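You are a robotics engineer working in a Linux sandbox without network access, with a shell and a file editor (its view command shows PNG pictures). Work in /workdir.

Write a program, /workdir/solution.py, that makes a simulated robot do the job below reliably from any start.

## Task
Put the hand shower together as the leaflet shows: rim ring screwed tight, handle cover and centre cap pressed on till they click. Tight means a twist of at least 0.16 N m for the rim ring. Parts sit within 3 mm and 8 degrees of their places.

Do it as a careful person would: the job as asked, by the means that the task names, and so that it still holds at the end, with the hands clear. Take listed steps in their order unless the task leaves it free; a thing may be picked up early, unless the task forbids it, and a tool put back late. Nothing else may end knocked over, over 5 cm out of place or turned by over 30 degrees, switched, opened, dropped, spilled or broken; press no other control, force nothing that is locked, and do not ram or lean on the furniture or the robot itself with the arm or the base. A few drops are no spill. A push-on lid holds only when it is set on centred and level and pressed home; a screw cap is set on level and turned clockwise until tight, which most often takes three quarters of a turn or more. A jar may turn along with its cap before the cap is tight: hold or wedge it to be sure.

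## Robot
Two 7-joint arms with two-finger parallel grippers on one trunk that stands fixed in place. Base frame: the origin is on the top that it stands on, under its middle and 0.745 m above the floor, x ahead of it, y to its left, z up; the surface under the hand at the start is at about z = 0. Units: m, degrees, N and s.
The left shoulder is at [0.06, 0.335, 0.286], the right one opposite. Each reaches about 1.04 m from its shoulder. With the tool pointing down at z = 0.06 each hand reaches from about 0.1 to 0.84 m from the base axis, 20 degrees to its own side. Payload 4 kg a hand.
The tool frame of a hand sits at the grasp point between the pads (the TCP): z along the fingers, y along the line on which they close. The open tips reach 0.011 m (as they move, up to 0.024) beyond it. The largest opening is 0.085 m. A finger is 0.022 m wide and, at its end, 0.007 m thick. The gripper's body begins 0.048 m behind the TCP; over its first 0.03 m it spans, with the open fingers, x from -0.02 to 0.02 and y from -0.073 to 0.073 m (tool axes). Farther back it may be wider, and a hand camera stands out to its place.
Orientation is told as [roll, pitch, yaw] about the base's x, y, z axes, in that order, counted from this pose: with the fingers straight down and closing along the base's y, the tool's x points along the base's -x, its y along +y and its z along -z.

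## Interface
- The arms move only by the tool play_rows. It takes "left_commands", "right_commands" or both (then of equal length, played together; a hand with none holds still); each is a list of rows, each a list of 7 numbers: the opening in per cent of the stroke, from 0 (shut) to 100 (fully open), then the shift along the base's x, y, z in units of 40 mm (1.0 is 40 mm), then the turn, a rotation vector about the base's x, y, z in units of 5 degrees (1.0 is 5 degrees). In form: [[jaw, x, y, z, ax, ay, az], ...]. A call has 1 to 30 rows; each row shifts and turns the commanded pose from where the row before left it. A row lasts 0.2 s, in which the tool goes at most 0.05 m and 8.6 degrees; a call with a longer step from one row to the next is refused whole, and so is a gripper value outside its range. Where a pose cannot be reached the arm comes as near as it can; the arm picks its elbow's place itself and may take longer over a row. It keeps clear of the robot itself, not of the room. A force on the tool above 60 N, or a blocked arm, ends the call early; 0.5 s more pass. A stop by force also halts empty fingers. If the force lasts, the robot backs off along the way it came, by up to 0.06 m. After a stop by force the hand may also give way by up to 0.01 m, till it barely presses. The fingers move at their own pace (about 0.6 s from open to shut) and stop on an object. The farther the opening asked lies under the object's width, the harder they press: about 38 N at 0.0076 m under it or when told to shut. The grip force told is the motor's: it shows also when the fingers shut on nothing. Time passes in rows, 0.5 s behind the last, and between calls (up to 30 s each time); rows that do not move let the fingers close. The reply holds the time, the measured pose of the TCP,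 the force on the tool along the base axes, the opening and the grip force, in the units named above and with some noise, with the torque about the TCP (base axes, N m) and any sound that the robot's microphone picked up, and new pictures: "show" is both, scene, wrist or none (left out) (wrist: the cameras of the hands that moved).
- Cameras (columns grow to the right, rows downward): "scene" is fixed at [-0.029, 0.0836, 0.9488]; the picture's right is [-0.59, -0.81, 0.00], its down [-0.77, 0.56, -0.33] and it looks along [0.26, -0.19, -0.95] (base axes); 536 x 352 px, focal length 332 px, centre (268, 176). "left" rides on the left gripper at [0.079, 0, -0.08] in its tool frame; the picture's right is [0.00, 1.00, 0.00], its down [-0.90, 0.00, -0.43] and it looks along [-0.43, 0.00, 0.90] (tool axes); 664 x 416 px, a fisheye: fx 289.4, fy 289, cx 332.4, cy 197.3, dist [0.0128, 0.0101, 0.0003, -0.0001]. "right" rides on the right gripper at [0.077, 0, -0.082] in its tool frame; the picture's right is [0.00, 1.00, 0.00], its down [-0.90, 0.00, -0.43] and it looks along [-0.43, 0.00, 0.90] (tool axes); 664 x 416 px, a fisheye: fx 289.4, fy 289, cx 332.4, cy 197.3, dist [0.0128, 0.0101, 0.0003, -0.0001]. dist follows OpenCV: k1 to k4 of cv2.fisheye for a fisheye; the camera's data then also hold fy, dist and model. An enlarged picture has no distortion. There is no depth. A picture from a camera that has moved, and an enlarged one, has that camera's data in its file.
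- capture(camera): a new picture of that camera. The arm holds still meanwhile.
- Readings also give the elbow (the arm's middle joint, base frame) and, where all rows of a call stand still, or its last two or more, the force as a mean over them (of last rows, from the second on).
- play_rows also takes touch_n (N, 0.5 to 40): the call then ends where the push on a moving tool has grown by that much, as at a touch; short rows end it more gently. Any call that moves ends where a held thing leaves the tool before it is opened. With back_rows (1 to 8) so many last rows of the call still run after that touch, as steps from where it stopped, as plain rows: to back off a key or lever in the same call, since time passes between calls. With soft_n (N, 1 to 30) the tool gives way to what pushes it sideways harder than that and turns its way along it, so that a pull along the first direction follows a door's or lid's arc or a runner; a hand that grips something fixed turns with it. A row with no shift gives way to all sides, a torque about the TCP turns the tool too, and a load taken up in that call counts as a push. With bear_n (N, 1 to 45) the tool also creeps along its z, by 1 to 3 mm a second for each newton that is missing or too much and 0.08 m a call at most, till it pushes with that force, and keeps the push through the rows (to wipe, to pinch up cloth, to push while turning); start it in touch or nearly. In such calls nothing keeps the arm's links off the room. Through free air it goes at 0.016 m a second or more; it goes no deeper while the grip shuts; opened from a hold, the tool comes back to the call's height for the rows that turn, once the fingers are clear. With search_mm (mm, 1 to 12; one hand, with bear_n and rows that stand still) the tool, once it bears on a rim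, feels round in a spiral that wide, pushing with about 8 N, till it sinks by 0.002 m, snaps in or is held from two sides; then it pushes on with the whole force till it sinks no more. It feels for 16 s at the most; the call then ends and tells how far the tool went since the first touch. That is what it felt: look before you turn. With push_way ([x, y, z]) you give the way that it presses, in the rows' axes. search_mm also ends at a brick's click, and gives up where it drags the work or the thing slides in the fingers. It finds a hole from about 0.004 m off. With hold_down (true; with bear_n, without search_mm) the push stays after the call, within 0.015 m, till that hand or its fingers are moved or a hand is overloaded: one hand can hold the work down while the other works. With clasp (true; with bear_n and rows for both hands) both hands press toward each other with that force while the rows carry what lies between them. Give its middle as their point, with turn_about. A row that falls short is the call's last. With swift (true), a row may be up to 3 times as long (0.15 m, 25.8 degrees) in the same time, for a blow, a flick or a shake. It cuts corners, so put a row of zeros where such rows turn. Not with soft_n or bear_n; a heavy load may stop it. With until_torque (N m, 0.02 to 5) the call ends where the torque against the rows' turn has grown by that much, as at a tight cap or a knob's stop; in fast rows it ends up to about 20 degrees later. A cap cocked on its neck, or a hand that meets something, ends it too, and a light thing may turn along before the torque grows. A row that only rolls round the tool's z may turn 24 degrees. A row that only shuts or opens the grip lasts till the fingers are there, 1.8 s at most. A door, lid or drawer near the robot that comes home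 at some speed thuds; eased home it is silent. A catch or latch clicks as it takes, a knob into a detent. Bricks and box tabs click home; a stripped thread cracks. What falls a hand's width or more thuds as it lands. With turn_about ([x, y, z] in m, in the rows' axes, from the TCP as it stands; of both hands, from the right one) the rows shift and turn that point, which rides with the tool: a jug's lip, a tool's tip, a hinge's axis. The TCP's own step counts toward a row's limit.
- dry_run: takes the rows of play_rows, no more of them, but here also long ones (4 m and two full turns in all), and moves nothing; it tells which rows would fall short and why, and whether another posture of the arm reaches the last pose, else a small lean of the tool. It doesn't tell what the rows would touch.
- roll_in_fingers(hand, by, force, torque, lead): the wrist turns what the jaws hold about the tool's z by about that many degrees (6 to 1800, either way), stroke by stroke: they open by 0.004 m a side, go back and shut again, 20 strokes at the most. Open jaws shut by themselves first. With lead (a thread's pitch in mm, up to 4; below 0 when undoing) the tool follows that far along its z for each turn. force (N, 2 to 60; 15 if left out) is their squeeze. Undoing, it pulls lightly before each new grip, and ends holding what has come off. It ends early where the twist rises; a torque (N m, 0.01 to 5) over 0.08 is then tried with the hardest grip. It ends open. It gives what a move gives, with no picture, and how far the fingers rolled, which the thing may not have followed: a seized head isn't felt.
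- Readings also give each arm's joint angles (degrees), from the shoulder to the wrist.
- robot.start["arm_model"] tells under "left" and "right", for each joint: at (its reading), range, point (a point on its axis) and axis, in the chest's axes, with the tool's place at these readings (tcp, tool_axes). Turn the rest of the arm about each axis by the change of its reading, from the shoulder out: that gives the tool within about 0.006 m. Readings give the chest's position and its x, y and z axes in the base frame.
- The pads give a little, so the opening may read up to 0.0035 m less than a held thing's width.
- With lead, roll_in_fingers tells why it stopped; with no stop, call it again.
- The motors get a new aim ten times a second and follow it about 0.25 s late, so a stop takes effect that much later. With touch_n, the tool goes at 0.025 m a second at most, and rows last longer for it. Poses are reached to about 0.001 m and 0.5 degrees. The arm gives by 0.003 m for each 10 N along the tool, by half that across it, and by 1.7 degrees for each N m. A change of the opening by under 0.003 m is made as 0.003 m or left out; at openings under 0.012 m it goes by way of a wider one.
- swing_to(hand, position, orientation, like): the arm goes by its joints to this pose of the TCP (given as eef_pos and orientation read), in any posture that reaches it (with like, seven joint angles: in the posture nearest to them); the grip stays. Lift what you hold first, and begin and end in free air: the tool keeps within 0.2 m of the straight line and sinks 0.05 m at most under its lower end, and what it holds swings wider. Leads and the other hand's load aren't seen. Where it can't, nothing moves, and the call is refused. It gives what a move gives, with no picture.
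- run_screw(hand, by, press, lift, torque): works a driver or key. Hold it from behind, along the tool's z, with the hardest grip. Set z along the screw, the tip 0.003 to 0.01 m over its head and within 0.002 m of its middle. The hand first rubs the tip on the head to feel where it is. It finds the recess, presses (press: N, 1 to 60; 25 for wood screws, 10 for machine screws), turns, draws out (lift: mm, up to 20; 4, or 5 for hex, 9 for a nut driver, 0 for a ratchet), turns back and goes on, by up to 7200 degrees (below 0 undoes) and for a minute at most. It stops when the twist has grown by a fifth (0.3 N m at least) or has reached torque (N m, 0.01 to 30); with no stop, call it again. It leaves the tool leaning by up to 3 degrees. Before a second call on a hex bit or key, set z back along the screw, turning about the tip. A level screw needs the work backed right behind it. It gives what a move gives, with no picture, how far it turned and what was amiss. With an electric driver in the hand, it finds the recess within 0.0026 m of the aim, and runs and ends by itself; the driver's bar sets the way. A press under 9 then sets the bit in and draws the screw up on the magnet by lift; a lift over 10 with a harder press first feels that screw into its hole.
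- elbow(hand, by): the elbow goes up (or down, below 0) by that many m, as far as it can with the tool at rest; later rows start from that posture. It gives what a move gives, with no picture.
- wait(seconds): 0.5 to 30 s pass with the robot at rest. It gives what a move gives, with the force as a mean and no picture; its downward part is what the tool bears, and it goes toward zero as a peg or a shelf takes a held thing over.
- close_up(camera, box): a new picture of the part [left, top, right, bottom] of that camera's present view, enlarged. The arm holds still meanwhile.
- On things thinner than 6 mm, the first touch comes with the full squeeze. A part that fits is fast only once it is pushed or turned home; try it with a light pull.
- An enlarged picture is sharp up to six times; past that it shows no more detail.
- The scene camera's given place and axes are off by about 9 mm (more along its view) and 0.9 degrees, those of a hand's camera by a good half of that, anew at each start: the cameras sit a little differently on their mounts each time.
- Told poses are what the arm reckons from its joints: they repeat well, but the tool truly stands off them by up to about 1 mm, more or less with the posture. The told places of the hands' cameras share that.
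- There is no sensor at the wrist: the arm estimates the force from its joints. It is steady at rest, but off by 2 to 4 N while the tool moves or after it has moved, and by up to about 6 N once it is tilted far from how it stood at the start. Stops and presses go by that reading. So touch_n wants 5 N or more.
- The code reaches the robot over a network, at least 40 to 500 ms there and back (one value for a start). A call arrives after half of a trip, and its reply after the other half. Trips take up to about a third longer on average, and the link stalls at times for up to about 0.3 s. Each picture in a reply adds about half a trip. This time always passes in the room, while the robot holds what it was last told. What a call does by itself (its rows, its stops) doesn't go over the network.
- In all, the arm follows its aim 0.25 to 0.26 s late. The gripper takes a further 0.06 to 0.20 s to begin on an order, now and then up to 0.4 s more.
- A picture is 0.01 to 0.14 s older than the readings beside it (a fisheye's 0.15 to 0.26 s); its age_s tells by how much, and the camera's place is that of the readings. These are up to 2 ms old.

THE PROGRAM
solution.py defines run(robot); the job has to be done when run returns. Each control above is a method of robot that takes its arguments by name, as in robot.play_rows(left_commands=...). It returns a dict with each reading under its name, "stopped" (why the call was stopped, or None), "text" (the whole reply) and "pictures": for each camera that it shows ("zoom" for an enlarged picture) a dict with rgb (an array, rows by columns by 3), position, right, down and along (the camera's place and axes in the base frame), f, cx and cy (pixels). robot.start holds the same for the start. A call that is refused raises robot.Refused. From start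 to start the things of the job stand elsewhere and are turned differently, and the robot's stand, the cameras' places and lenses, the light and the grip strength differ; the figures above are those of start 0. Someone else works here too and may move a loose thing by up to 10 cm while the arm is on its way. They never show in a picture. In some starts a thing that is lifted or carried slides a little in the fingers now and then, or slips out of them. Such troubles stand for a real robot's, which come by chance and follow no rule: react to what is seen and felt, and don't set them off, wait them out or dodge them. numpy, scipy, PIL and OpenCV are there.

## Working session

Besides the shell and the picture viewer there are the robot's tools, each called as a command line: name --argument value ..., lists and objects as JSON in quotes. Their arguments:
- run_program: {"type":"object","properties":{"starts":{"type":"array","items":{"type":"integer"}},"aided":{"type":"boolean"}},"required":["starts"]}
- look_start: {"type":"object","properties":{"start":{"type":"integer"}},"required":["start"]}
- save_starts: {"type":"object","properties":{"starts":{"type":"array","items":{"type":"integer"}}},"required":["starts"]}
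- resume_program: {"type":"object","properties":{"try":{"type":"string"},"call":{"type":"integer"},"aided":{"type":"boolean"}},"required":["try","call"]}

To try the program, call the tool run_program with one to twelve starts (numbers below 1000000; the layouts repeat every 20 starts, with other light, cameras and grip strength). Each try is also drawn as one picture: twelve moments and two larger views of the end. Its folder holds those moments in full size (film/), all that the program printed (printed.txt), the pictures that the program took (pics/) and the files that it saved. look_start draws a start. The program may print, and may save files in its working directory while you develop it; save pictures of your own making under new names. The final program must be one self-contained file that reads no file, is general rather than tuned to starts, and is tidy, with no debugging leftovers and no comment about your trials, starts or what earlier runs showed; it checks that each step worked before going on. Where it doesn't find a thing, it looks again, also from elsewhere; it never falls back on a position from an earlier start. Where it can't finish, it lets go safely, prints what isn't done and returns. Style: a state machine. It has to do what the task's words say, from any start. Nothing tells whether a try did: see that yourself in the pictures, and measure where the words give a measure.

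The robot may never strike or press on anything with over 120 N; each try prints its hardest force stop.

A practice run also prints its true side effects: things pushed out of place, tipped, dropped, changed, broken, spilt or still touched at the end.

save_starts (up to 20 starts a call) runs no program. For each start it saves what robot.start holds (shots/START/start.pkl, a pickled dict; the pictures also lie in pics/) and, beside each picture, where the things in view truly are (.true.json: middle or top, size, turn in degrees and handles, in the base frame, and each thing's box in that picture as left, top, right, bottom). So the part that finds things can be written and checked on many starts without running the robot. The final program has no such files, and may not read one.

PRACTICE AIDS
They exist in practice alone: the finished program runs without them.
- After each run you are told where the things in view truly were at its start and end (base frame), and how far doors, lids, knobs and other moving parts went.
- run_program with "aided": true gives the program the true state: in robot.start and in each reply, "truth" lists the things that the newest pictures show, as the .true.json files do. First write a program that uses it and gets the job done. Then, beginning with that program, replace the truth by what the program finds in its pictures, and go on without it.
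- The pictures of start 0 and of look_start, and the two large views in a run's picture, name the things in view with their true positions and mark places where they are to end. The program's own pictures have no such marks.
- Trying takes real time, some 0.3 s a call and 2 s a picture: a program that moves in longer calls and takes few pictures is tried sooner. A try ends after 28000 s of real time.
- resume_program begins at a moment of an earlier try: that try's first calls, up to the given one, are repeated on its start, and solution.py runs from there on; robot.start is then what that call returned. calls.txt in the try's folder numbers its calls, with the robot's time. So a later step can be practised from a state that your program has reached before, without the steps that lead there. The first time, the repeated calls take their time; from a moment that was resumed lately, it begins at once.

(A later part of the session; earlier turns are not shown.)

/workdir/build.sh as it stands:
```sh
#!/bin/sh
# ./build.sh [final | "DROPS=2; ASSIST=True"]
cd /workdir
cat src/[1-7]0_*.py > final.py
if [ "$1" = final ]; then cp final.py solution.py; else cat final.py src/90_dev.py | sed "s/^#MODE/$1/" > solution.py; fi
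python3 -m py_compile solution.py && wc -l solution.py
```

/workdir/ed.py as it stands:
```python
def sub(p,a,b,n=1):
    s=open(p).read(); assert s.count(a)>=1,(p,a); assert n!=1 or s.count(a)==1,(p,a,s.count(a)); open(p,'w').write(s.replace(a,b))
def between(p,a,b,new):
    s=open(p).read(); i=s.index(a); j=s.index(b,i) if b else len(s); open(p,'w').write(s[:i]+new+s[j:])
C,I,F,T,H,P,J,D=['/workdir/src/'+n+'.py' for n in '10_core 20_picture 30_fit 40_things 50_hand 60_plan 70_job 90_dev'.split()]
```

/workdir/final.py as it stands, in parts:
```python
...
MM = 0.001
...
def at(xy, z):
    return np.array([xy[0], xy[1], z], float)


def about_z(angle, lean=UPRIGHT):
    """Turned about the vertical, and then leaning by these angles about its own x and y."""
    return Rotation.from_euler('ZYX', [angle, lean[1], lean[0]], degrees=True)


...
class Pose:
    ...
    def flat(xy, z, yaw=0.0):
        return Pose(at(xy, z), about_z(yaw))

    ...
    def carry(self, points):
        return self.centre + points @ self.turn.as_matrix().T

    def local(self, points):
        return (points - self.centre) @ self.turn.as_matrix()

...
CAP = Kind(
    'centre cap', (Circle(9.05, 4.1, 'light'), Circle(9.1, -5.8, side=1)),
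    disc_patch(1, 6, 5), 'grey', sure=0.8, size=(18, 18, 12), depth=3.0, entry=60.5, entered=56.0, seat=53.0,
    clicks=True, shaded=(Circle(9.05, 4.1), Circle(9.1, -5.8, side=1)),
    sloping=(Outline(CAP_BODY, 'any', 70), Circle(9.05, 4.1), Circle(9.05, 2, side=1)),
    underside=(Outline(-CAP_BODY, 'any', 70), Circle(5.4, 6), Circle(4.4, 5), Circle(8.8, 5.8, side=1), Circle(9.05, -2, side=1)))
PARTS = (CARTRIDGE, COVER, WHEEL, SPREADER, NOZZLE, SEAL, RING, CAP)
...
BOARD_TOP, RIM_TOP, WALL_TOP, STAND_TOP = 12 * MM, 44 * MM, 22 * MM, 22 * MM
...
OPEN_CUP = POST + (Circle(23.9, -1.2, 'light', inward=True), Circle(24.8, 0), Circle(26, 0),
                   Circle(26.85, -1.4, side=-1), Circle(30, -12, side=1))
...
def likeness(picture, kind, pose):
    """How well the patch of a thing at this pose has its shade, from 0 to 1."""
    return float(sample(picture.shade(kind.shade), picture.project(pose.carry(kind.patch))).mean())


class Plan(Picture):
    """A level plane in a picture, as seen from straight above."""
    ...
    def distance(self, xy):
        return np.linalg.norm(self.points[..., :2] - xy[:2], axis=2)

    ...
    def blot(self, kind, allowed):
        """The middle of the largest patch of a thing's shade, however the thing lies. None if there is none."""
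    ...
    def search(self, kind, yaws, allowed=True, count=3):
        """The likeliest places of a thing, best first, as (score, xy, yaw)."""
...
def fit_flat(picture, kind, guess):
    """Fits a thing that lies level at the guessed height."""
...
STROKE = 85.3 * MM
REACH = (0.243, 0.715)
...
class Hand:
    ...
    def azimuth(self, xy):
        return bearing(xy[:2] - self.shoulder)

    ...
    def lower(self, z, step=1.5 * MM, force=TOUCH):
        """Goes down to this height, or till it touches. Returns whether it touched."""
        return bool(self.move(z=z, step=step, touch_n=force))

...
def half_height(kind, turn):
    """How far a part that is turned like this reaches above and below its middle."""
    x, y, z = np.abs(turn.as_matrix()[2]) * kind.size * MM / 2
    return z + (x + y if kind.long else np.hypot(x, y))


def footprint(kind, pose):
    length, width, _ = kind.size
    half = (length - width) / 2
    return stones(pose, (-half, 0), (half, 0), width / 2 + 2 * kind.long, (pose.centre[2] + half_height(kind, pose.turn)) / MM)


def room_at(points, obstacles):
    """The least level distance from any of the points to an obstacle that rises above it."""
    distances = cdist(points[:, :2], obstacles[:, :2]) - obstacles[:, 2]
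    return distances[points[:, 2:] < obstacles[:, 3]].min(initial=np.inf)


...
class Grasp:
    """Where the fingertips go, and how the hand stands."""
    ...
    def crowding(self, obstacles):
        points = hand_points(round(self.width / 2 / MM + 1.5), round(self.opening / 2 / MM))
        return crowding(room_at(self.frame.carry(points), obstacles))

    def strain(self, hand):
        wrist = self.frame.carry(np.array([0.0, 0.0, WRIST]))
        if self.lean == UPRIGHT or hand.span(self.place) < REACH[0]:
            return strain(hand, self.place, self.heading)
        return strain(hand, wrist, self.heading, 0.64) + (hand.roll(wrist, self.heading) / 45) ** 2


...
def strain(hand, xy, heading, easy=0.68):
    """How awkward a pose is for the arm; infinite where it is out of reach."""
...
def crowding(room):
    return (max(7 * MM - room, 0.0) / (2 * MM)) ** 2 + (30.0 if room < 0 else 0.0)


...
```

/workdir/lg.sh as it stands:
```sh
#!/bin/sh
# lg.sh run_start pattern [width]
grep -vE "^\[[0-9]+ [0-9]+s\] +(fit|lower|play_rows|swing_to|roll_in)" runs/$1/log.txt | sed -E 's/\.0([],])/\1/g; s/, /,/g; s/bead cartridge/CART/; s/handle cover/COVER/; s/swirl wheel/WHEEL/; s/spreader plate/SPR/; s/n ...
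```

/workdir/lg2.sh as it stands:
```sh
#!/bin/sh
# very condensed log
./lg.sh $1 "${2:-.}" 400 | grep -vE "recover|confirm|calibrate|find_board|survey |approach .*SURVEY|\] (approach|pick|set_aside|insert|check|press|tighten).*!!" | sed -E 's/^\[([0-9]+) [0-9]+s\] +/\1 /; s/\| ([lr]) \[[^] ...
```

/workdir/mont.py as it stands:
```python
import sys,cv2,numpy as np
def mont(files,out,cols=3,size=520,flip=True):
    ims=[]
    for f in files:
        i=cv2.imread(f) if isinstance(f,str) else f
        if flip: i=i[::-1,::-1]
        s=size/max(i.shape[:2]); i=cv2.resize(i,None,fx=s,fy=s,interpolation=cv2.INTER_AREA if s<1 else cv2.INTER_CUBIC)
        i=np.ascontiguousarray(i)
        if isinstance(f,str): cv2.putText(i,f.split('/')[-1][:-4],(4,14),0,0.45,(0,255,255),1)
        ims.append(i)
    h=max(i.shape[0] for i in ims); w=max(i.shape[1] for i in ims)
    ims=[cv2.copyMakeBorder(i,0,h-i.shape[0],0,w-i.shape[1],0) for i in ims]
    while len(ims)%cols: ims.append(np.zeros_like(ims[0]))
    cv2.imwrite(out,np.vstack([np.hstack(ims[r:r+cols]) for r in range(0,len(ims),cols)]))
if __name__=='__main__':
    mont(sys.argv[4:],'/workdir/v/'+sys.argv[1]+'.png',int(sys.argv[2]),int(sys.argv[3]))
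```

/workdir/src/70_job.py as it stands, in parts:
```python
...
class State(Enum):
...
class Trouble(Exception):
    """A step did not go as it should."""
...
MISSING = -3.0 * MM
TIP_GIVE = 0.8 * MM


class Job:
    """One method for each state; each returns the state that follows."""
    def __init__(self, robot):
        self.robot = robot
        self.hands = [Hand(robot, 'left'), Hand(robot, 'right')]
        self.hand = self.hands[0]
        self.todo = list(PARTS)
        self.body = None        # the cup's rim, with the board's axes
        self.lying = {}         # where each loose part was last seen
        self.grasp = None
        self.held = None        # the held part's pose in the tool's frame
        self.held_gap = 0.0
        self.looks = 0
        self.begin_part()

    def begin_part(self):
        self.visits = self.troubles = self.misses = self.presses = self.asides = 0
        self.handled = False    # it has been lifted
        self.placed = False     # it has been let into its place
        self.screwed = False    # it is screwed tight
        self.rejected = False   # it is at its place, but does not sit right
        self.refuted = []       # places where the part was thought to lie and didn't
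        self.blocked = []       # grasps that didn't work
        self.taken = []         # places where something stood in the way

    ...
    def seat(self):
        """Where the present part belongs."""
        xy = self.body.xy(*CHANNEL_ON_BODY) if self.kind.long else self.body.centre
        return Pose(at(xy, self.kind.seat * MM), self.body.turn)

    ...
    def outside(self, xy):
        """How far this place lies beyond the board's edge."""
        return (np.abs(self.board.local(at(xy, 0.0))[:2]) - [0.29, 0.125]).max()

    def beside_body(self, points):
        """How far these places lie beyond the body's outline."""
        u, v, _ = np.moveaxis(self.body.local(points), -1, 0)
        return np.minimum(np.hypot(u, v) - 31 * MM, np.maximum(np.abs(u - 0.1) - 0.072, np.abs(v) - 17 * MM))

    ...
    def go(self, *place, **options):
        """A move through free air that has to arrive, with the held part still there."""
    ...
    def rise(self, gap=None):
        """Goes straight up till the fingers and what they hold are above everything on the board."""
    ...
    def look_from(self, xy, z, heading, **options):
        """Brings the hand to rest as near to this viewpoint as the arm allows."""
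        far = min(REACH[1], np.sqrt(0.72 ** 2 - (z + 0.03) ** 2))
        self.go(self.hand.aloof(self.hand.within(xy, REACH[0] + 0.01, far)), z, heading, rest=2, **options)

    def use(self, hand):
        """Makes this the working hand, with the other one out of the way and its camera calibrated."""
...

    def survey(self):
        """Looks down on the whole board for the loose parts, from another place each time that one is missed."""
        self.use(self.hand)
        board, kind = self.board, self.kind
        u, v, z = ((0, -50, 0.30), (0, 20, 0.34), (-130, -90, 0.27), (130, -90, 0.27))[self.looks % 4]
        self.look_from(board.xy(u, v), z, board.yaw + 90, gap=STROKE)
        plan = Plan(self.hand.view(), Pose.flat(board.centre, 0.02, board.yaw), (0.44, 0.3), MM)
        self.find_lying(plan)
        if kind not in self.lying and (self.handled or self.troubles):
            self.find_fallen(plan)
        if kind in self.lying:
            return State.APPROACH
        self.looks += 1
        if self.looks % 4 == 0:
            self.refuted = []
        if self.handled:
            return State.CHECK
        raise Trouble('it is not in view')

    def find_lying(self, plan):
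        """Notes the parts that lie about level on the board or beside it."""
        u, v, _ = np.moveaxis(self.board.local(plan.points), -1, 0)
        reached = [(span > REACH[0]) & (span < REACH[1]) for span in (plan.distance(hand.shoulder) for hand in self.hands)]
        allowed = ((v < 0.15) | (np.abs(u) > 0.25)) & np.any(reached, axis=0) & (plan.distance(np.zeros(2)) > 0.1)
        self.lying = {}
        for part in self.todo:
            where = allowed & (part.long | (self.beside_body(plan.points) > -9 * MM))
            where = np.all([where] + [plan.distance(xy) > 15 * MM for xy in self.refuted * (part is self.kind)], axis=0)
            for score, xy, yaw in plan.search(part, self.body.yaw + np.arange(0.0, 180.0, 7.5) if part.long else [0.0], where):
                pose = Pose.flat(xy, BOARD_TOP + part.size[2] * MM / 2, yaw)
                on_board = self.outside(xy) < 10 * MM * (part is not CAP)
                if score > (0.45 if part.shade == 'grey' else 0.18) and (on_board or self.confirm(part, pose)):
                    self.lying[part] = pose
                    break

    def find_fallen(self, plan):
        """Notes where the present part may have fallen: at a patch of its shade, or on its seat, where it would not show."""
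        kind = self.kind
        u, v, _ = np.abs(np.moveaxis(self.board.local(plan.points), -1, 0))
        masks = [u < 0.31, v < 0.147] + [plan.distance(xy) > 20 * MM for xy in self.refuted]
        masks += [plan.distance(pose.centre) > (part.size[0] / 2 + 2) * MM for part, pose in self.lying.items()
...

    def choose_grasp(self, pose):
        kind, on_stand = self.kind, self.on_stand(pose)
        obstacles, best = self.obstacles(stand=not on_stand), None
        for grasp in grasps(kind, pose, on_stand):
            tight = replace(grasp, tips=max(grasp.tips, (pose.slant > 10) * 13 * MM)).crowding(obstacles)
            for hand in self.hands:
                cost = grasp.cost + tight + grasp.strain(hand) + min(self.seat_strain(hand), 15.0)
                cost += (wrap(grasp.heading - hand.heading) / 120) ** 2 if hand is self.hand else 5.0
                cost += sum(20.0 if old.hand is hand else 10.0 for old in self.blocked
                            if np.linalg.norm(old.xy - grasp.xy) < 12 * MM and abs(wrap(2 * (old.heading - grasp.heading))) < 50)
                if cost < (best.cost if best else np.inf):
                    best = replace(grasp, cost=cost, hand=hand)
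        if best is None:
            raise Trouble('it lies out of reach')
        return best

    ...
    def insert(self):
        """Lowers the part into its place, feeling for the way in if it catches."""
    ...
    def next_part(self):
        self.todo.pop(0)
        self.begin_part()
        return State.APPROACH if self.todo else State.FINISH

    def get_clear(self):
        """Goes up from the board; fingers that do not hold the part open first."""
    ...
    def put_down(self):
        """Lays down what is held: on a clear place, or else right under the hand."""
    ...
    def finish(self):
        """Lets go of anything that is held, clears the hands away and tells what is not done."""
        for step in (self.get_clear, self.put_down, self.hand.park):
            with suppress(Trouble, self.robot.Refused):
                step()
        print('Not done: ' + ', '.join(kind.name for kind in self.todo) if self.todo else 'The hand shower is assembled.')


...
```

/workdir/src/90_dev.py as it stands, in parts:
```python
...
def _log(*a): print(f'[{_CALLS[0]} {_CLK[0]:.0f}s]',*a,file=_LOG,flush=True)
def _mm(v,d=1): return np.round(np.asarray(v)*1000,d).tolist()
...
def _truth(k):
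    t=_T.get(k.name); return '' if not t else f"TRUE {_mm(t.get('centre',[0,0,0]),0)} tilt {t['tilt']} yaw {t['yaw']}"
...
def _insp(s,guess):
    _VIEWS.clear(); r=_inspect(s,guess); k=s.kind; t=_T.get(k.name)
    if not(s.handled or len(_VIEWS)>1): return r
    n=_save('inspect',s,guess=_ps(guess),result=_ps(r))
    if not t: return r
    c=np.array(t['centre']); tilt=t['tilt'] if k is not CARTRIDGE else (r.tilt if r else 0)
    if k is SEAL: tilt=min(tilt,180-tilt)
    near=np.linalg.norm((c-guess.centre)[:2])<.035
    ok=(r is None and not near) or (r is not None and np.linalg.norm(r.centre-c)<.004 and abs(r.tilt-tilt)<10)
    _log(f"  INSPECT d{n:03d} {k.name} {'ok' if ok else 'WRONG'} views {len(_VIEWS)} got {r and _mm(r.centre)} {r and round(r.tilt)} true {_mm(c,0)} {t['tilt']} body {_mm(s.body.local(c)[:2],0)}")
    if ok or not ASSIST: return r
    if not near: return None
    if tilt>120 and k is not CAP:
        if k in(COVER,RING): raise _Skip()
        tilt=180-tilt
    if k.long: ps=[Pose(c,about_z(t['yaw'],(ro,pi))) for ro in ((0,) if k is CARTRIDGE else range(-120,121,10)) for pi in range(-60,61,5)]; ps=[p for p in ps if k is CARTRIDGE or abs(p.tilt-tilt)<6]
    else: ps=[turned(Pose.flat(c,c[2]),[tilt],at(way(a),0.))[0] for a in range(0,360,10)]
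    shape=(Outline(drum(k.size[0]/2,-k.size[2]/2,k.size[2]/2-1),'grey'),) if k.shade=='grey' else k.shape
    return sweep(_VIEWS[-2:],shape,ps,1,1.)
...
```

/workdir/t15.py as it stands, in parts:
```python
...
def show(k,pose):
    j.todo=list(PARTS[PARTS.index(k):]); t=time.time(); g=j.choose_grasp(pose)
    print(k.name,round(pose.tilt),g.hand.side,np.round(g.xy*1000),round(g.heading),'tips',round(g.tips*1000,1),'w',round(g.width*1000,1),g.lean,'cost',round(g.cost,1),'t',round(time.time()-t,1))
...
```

View /workdir/v/c.png

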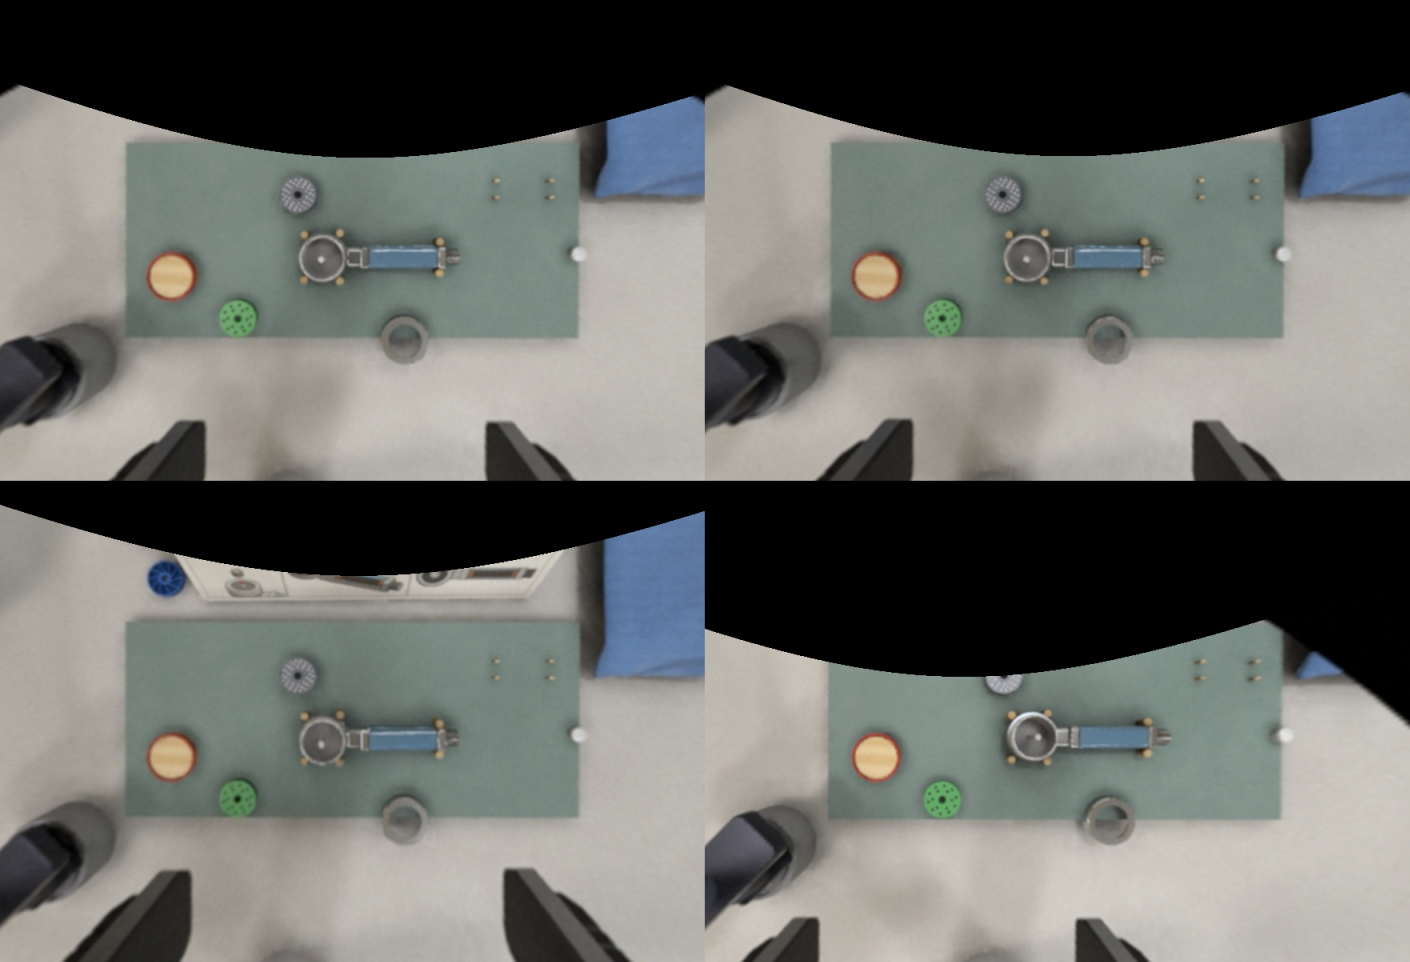

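```bash
cd /workdir && for s in 129:WHEEL 131:"SEAL|SPR" 132:"CART|WHEEL" 130:"COVER|SEAL"; do echo "== $s"; ./lg2.sh 042_start${s%%:*} "${s#*:}" 140 | grep -vE "find_seat|feel_top|check " | head -34; done
```

```text
== 129:WHEEL
100 d015 WHEEL ok v2 got [282,140.6,10.5] 19 true [282,141,11] 20 body [-225,161]
100 app WHEEL >APPROACH r hd150 g 85.0 grasp left hd 205 tips 3.9 cost 37.0 TRUE [282,141,11] t20
107 d018 WHEEL ok v2 got [283.2,139.5,10.6] 19 true [282,141,11] 20 body [-225,161]
107 app WHEEL >PICK l hd-155 g 84.6 grasp left hd 206 tips 4.0 cost 32.0 TRUE [282,141,11] t20
135 app WHEEL >PICK r hd160 g 85.0 grasp right hd 160 tips 2.8 cost 6.7 TRUE [313,212,4] t0
145 pick WHEEL >ALIGN r hd160 g 45.6 held [-0.2,-0,-20] t0.0 TRUE [313,212,84] t0
148 measure_held WHEEL >True r hd-38 g 45.6 held [-0.3,-0.2,-20.6] t0.2 TRUE [272,-90,84] t0
157 insert WHEEL >CHECK r hd-38 g 55.4  TRUE [328,-131,22] t0
== 131:SEAL|SPR
132 app SPR >PICK l hd-70 g 85.0 grasp left hd 290 tips 14.8 cost 0.0 TRUE [254,-203,16] t0
142 pick SPR >ALIGN l hd-70 g 45.2 held [0.5,0,-20.8] t0.0 TRUE [253,-203,85] t0
148 SURVEY d019 SPR ok got [261,-166] true [258,-165,16] t0
150 d020 SPR ok v1 got [259.2,-165.7,16] 0 true [258,-165,16] 0 body [-25,-75]
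150 app SPR >PICK l hd-10 g 85.0 grasp left hd 350 tips 14.8 cost 0.7 TRUE [258,-165,16] t0
160 pick SPR >ALIGN l hd-10 g 44.9 held [0.2,0,-21.6] t0.0 TRUE [258,-166,84] t0
163 measure_held SPR >True l hd15 g 44.9 held [-0.2,-0.3,-21.8] t0.1 TRUE [261,-148,84] t0
169 SURVEY d024 SPR ok got [326,-130] true [329,-130,30] t0
173 d025 SPR ok v2 got [328.7,-130.2,29.2] 2 true [329,-130,30] 0 body [-0,-0]
173 app SPR >CHECK l hd10 g 85.0 grasp left hd 350 tips 14.8 cost 0.7 TRUE [329,-130,30] t0
211 app SEAL >PICK l hd-45 g 84.6 grasp left hd -30 tips 20.0 cost 0.1 TRUE [177,-14,22] t0
222 pick SEAL >SET_ASIDE l hd-30 g 5.1 held [0.1,-22.8,-37.6] t35.2 TRUE [178,-14,88] t2
229 set_aside SEAL >APPROACH l hd-45 g 16.0  TRUE [272,-45,14] t0
231 d032 SEAL ok v1 got [272.6,-44.7,14] 0 true [272,-45,14] 0 body [-100,19]
231 app SEAL >PICK l hd-60 g 84.6 grasp left hd -60 tips 11.7 cost 0.0 TRUE [272,-45,14] t0
242 pick SEAL >ALIGN l hd-60 g 3.9 held [0.7,-27.1,-22.9] t0.0 TRUE [272,-44,82] t0
245 measure_held SEAL >True l hd-75 g 3.9 held [0.8,-27.4,-22.9] t0.2 TRUE [284,-70,82] t0
251 SURVEY d036 SEAL ok got [298,-119] true [298,-118,33] t41
255 d037 SEAL ok v2 got [298.7,-117.9,32.7] 40 true [298,-118,33] 41 body [-30,-14]
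255 app SEAL >PICK l hd-45 g 85.0 grasp left hd -93 tips 46.3 cost 50.2 TRUE [298,-118,33] t41
269 d040 SEAL ok v2 got [298.8,-118.1,33] 40 true [298,-118,33] 41 body [-30,-14]
269 app SEAL >PICK l hd-116 g 84.6 grasp left hd -115 tips 48.1 cost 47.1 TRUE [298,-118,33] t41
286 d043 SEAL ok v2 got [299.7,-117.9,32.5] 40 true [299,-118,33] 41 body [-30,-13]
286 app SEAL >PICK r hd29 g 85.0 grasp right hd 48 tips 46.3 cost 56.5 TRUE [299,-118,33] t41
292 pick SEAL >SET_ASIDE r hd48 g 5.1 held [4.1,22.1,-37.3] t40.2 TRUE [298,-117,92] t38
298 set_aside SEAL >APPROACH r hd45 g 16.0  TRUE [336,-23,14] t0
300 d046 SEAL ok v1 got [337.1,-22.2,14] 0 true [336,-23,14] 0 body [-71,80]
300 app SEAL >PICK r hd47 g 85.0 grasp right hd 47 tips 11.7 cost 0.0 TRUE [336,-23,14] t0
310 pick SEAL >ALIGN r hd47 g 4.3 held [-0.1,27.1,-22.1] t0.0 TRUE [336,-23,84] t2
313 measure_held SEAL >True r hd67 g 4.3 held [1,27.3,-22] t0.0 TRUE [275,-184,84] t2
322 insert SEAL >CHECK r hd67 g 14.0  TRUE [328,-130,34] t0
324 d050 SEAL ok v1 got [329.3,-129.7,34] 0 true [328,-130,34] 0 body [-1,-1]
324 check_seal SEAL >APPROACH r hd67 g 84.6  TRUE [328,-130,34] t0
== 132:CART|WHEEL
19 app CART >PICK l hd23 g 85.3 grasp left hd 26 tips 16.5 cost 9.7 TRUE [309,-328,20] t11
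34 SURVEY d006 CART ok got [307,-329] true [308,-328,21] t23
36 d007 CART ok v1 got [306.4,-328.3,20.5] 0 true [308,-328,21] 23 body [203,68]
36 app CART >PICK l hd30 g 85.3 grasp left hd 26 tips 16.5 cost 9.6 TRUE [308,-328,21] t23
46 pick CART >ALIGN l hd26 g 16.8 held [21.4,0,-21] t0.0 TRUE [308,-328,84] t23
49 measure_held CART >True l hd-90 g 16.8 held [21.9,0.6,-21.6] t0.1 TRUE [291,-171,85] t23
58 insert CART >CHECK l hd-90 g 26.7  TRUE [241,-221,24] t34
103 d014 WHEEL ok v2 got [131.4,-163.1,14.8] 31 true [132,-163,15] 31 body [38,-107]
103 app WHEEL >PICK l hd-80 g 85.3 grasp left hd 0 tips 11.8 cost 1.3 TRUE [132,-163,15] t31
118 SURVEY d017 WHEEL ok got [128,-163] true [125,-162,12] t23
122 d018 WHEEL ok v2 got [124.4,-162,11.7] 22 true [125,-162,12] 23 body [37,-114]
122 app WHEEL >PICK l hd-60 g 85.3 grasp left hd 350 tips 6.0 cost 20.0 TRUE [125,-162,12] t23
136 SURVEY d021 WHEEL ok got [127,-162] true [125,-162,12] t23
140 d022 WHEEL ok v2 got [124.5,-161,11] 22 true [125,-162,12] 23 body [37,-114]
140 app WHEEL >PICK l hd-10 g 85.3 grasp left hd -9 tips 5.3 cost 24.8 TRUE [125,-162,12] t23
151 pick WHEEL >SET_ASIDE l hd-9 g 45.5 held [2,0,-22.7] t22.3 TRUE [125,-161,84] t23
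157 set_aside WHEEL >APPROACH l hd-75 g 56.3  TRUE [183,-54,16] t0
159 d025 WHEEL ok v1 got [182.9,-54,16] 0 true [183,-54,16] 0 body [-71,-56]
159 app WHEEL >PICK l hd-70 g 85.3 grasp left hd 290 tips 14.8 cost 0.0 TRUE [183,-54,16] t0
174 SURVEY d027 WHEEL ok got [184,-55] true [184,-55,16] t0
176 d028 WHEEL ok v1 got [183.2,-54.5,16] 0 true [184,-55,16] 0 body [-70,-55]
176 app WHEEL >PICK l hd-50 g 85.3 grasp left hd 300 tips 14.8 cost 0.1 TRUE [184,-55,16] t0
186 pick WHEEL >ALIGN l hd-60 g 45.5 held [-0.2,0,-21.3] t0.0 TRUE [184,-55,84] t0
189 measure_held WHEEL >True l hd-54 g 45.5 held [-1.4,0.5,-21.6] t0.2 TRUE [199,-68,84] t0
199 insert WHEEL >CHECK l hd-54 g 55.7  TRUE [240,-125,22] t0
== 130:COVER|SEAL
48 app COVER >PICK l hd-149 g 84.8 grasp left hd 208 tips 15.0 cost 0.9 TRUE [260,-204,19] t0
58 pick COVER >ALIGN l hd-152 g 26.0 held [-0.1,0,-21.1] t0.0 TRUE [260,-205,84] t0
64 SURVEY d009 COVER ok got [263,-202] true [262,-204,19] t0
66 d010 COVER ok v1 got [263,-203.9,19] 0 true [262,-204,19] 0 body [3,-99]
66 app COVER >PICK l hd38 g 84.8 grasp left hd 35 tips 15.0 cost 1.4 TRUE [262,-204,19] t0
73 pick COVER >ALIGN l hd35 g 26.0 held [0.1,-0,-19.7] t0.0 TRUE [262,-204,86] t0
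76 measure_held COVER >True l hd-45 g 26.0 held [0.2,-0,-20] t0.1 TRUE [312,-184,84] t0
95 insert COVER >PRESS l hd-45 g 35.6  TRUE [397,-199,31] t0
107 press COVER >CHECK l hd-45 g 0.0  TRUE [397,-199,30] t0
199 app SEAL >PICK l hd-45 g 85.3 grasp left hd -30 tips 20.0 cost 0.1 TRUE [177,-14,22] t0
210 pick SEAL >SET_ASIDE l hd-30 g 5.2 held [0.6,-22,-37.6] t35.3 TRUE [177,-14,88] t1
217 set_aside SEAL >APPROACH l hd-45 g 16.0  TRUE [272,-46,14] t0
219 d024 SEAL ok v1 got [273.4,-46.1,14] 0 true [272,-46,14] 0 body [-101,20]
219 app SEAL >PICK l hd-60 g 85.3 grasp left hd -59 tips 11.7 cost 0.0 TRUE [272,-46,14] t0
233 SURVEY d026 SEAL ok got [282,-43] true [278,-43,14] t0
235 d027 SEAL ok v1 got [279.3,-43.9,14] 0 true [278,-43,14] 0 body [-99,27]
235 app SEAL >PICK l hd-15 g 84.8 grasp left hd -45 tips 11.7 cost 0.3 TRUE [278,-43,14] t0
245 pick SEAL >ALIGN l hd-45 g 4.3 held [-0.4,-27.1,-22.2] t0.0 TRUE [279,-44,83] t1
248 measure_held SEAL >True l hd-75 g 4.3 held [0.6,-27.6,-21.9] t0.0 TRUE [285,-72,83] t1
257 insert SEAL >CHECK l hd-75 g 14.0  TRUE [328,-131,34] t0
261 d031 SEAL ok v2 got [329.4,-131.3,33.9] 2 true [328,-131,34] 0 body [-1,-0]
261 check_seal SEAL >APPROACH l hd-15 g 85.3  TRUE [328,-131,34] t0
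```

```bash
cd /workdir && grep -E "^\[(25[5-9]|2[6-9][0-9]) " runs/042_start131/log.txt | grep -E "lower|pick" | cut -c1-200; ls runs/042_start131/ | grep -E "o0(3[89]|4[1-5])"; python3 mont.py m 3 420 runs/042_start131/o0{38,39,44}*.jpg; for r in runs/042_*; do echo -n "${r:14} "; grep -E "feel_top" $r/log.txt | sed -E 's/.*-> ([-0-9.]+).*/\1/' | tr '\n' ' '; echo -n " | "; grep -E "fingers rolled" $r/log.txt | sed -E 's/.*rolled: ([0-9]+).*/\1/' | tr '\n' ' '; echo -n "| search "; grep -c search_mm $r/log.txt; done
```

```text
[262 470s]       lower from [321.1, -114.7, 87.0] to 68.1: touch=True at [321.6, -114.7, 77.2] tips 52.4
[262 470s] pick rim seal -> !! the fingers met something on their way down | l [321.6, -114.7, 77.2] hd -93 gap 16.0  TRUE [298.0, -118.0, 33.0] tilt 41 yaw -85.0
[276 495s]       lower from [316.9, -127.0, 88.5] to 69.9: touch=True at [317.9, -127.5, 78.5] tips 53.7
[276 495s] pick rim seal -> !! the fingers met something on their way down | l [317.9, -127.5, 78.5] hd -115 gap 15.6  TRUE [298.0, -118.0, 33.0] tilt 41 yaw -86.0
[289 530s]       lower from [312.6, -135.8, 87.4] to 68.1: touch=False at [312.5, -135.8, 70.1] tips 45.3
[292 535s] pick rim seal -> SET_ASIDE | r [312.4, -135.2, 128.3] hd 48 gap 5.1 held [4.1, 22.1, -37.3] tilt 40.2 yaw -12.8 TRUE [298.0, -117.0, 92.0] tilt 38 yaw -84.0
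[296 542s]       lower from [344.4, -40.4, 91.6] to 33.9: touch=True at [344.7, -40.6, 65.7] tips 40.8 part z 28.4
o038_approach_rims.jpg
o039_approach_rims.jpg
o041_approach_rims.jpg
o042_approach_rims.jpg
o044_approach_rims.jpg
o045_approach_rims.jpg
124 -0.7 1.0 -0.1 0.0 0.0 0.1 0.2 0.4 -0.5  | 420 296 2 | search 0
125 -0.5 1.4 0.0 0.1 0.3 0.2 0.2 0.9 -0.5  | 420 296 2 | search 1
126 -0.4 1.3 0.1 0.3 0.0 0.1 0.2 0.7 -0.5  | 420 294 2 | search 0
127 0.1 1.5 0.3 0.2 0.4 0.1 0.5 -0.4  | 420 289 2 | search 1
128 -0.2 1.5 0.2 0.4 0.1 0.2 0.2 0.6 -0.4  | 420 296 2 | search 1
129 0.7 1.2 0.1 0.2 -0.1 0.2 -0.0 0.6 -0.5  | 420 303 2 | search 0
130 -0.6 0.9 0.0 -0.1 0.0 0.1 0.3 0.6 -0.7  | 420 296 2 | search 0
131 -0.4 1.4 0.2 0.0 0.6 0.6 0.4 0.7 -0.5  | 420 296 2 | search 0
132 -0.7 1.0 0.1 0.1 -0.1 0.1 0.1 -0.7  | 420 291 2 | search 2
133 -0.6 0.8 -0.3 0.0 -0.1 0.1 -0.0 0.4 -0.7  | 420 308 8 | search 1
134 -1.1 1.4 0.2 0.1 0.3 0.3 0.4 0.9 -0.3  | 420 296 2 | search 0
135 -0.4 0.6 -0.5  | | search 0
```

View /workdir/v/m.png

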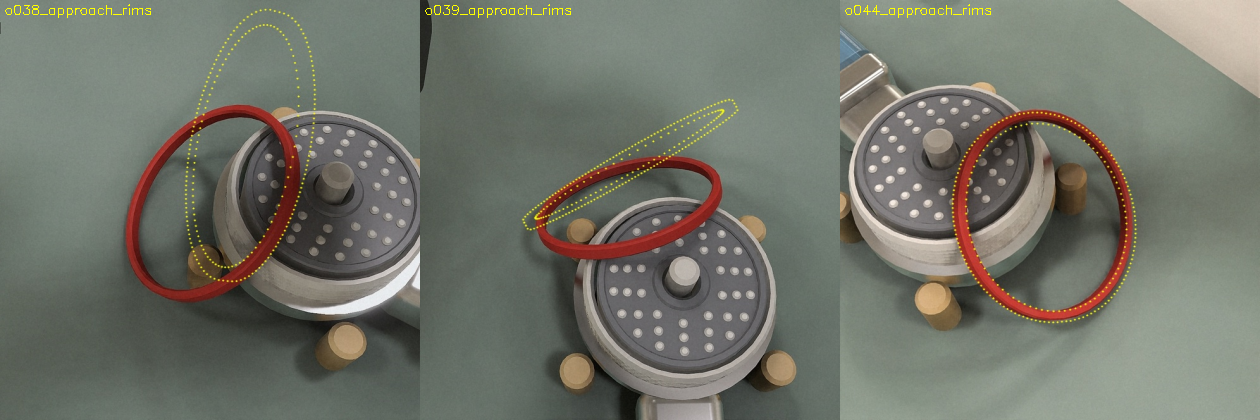

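```bash
cd /workdir && python3 - <<'EOF'
from ed import *
sub(J,"TIP_GIVE = 0.8 * MM\n","TIP_GIVE = 0.8 * MM\nVIEWS = ((0, -30, 0.31), (0, 20, 0.34), (-230, 60, 0.30), (230, 60, 0.30))     # u and v (mm) and height\n")
sub(J,"        self.looks = 0\n        self.begin_part()","        self.begin_part()")
sub(J,"self.visits = self.troubles = self.misses = self.presses = self.asides = 0","self.visits = self.troubles = self.looks = self.misses = self.presses = self.asides = 0")
between(J,"    def survey(self):","    def choose_grasp(self",'''    def survey(self):
        """Looks down on the whole board for the loose parts, from another place each time that one is missed."""
        self.use(self.hand)
        board, kind, view = self.board, self.kind, self.looks % len(VIEWS)
        self.look_from(board.xy(*VIEWS[view][:2]), VIEWS[view][2], board.yaw + 90, gap=STROKE)
        plan = Plan(self.hand.view(), Pose.flat(board.centre, 0.02, board.yaw), (0.44, 0.3), MM)
        for part in [kind] if view else self.todo:
            self.find_lying(plan, part)
        if kind not in self.lying and (self.handled or self.troubles):
            self.find_fallen(plan)
        if kind in self.lying:
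            return State.APPROACH
        self.looks += 1
        if self.looks % len(VIEWS) == 0:
            self.refuted = []
        if self.handled:
            return State.CHECK
        raise Trouble('it is not in view')

    def find_lying(self, plan, part):
        """Notes where a part lies about level on the board or beside it."""
        u, v, _ = np.moveaxis(self.board.local(plan.points), -1, 0)
        reached = [(span > REACH[0]) & (span < REACH[1]) for span in (plan.distance(hand.shoulder) for hand in self.hands)]
        masks = [(v < 0.15) | (np.abs(u) > 0.2), np.any(reached, axis=0), plan.distance(np.zeros(2)) > 0.08,
                 part.long | (self.beside_body(plan.points) > -9 * MM)]
        masks += [plan.distance(xy) > 15 * MM for xy in self.refuted if part is self.kind]
        yaws = self.body.yaw + np.arange(0.0, 180.0, 7.5) if part.long else [0.0]
        self.lying.pop(part, None)
        for score, xy, yaw in plan.search(part, yaws, np.all(masks, axis=0)):
            pose = Pose.flat(xy, BOARD_TOP + part.size[2] * MM / 2, yaw)
            on_board = self.outside(xy) < 10 * MM * (part is not CAP)
            if score > (0.45 if part.shade == 'grey' else 0.18) and (on_board or self.confirm(part, pose)):
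                self.lying[part] = pose
                return

    def find_fallen(self, plan):
        """Notes where the present part may have fallen: at a patch of its shade, or on its seat, where it would not show."""
        kind = self.kind
        u, v, _ = np.abs(np.moveaxis(self.board.local(plan.points), -1, 0))
        masks = [u < 0.31, v < 0.147] + [plan.distance(xy) > 20 * MM for xy in self.refuted]
        masks += [plan.distance(pose.centre) > (part.size[0] / 2 + 2) * MM for part, pose in self.lying.items()
                  if part.shade == kind.shade]
        if kind.shade == 'grey':
            masks += [u < 0.285, v < 0.12, (self.beside_body(plan.points) > 0) | (len(self.refuted) > 3)]
        xy = plan.blot(kind, np.all(masks, axis=0))
        untried = self.handled and all(np.linalg.norm(old - self.seat.centre[:2]) > MM for old in self.refuted)
        if untried and (xy is None or self.refuted):
            self.lying[kind] = self.seat
        elif xy is not None:
            yaw = plan.search(kind, np.arange(0.0, 180.0, 7.5), plan.distance(xy) < 10 * MM, 1)[0][2] if kind.long else 0.0
            self.lying[kind] = Pose.flat(xy, 0.03, yaw)

    def confirm(self, part, guess):
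        """Whether an enlarged picture from afar shows this part beside the board. On the board's edge it may slope."""
        picture = self.hand.view(guess.centre, part.size[0] * MM / 2 + 0.03)
        sighting = fit_flat(picture, part, Pose.flat(guess.centre, part.size[2] * MM / 2, guess.yaw))
        strict = part.shade == 'grey' or self.outside(guess.centre) > part.size[0] * MM / 2
        return likeness(picture, part, sighting.pose) > 0.5 and sighting.support > (0.9 if strict else 0.3) * part.sure

''')
sub(D,"#MODE\n","MOVE=''\n#MODE\n")
open(D,'a').write('''
if MOVE:
    _OUT={}; _o3=Job.obstacles
    def _obs3(s,stand=True): return np.vstack([_o3(s,stand)]+[footprint(k,p) for k,p in _OUT.items() if k is not s.kind])
    def _lay(s,xy,hd,floor):
        h=s.hand; c=s.held.centre
        s.go(xy-about_z(hd).apply(c)[:2],heading=hd); z=floor+half_height(s.kind,h.turn*s.held.turn)-h.turn.apply(c)[2]
        s.go(z=z+.02,step=.02); h.lower(z-.003,2*MM); _OUT[s.kind]=Pose.flat(xy,.01,hd); s.held=None; s.rise(h.gap+.011)
    def _grab(s,limit):
        state=State.APPROACH if s.body else State.FIND_BOARD
        while state is not State.ALIGN and s.troubles<=limit and s.visits<30:
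            s.visits+=1
            try: state=getattr(s,state.name.lower())()
            except (Trouble,s.robot.Refused) as e: _log('TROUBLE',s.kind.name,e); s.troubles+=1; state=State.RECOVER
        return state is State.ALIGN
    def _run3(s):
        g=_RNG[0]; names=[k for k in PARTS if k.name.split()[-1] in MOVE or k.name.split()[0] in MOVE]; rest=[k for k in PARTS if k not in names]
        s.todo=names+rest
        for k in names:
            if _grab(s,4):
                ob=np.vstack([_obs3(s)]); best=None
                for _ in range(3000):
                    u,v=g.uniform(-380,380),g.uniform(-215,215); xy=s.board.xy(u,v); hd=s.hand.azimuth(xy)+g.uniform(-60,60)
                    if not k.size[0]*MM/2+.003<s.outside(xy)<.09 or (u>270 and v>0) or min(xy[0],.62-xy[0])<.06: continue
                    if strain(s.hand,xy,hd)>1.5 or room_at(at(xy,.013)[None],ob)<k.size[0]*MM/2+.02: continue
                    if Grasp(xy,hd,.013,s.hand.gap).crowding(ob)>0: continue
                    best=xy,hd; break
                try: _lay(s,*best,0.); _log('LAID',k.name,round(u),round(v),_truth(k))
                except Trouble as e: _log('TROUBLE laying',e); s.get_clear(); s.put_down()
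            s.next_part()
        s.todo=names+rest; s.lying={}; _log('PHASE')
        for k in names:
            ok=_grab(s,5); print(k.name,'picked' if ok else 'FAILED','troubles',s.troubles,_mm(s.board.local(_OUT[k].centre)[:2],0) if k in _OUT else None)
            with suppress(Trouble):
                if ok: _lay(s,s.hand.tool.carry(s.held.centre)[:2],s.hand.heading,BOARD_TOP*(s.outside(s.hand.place)<0))
            s.lying.pop(k,None); s.next_part()
            if not s.todo: break
        s.finish()
    Job.obstacles,Job.run=_obs3,_run3; Job.cup_shape=OPEN_CUP
''')
sub(D,"    if not(s.handled or len(_VIEWS)>1): return r","    if not(s.handled or len(_VIEWS)>1 or MOVE): return r")
EOF
./build.sh 'MOVE="cartridge cover spreader nozzle seal ring cap"; KEEP=True'; python3 - <<'EOF'
import sys; sys.path.insert(0,'/workdir')
from mont import mont
import glob
mont(sorted(glob.glob('/workdir/shots/1[01][0-9]/pics/*scene.png'))[:20],'/workdir/v/m.png',5,280,False)
EOF
```

```text
1922 solution.py
```

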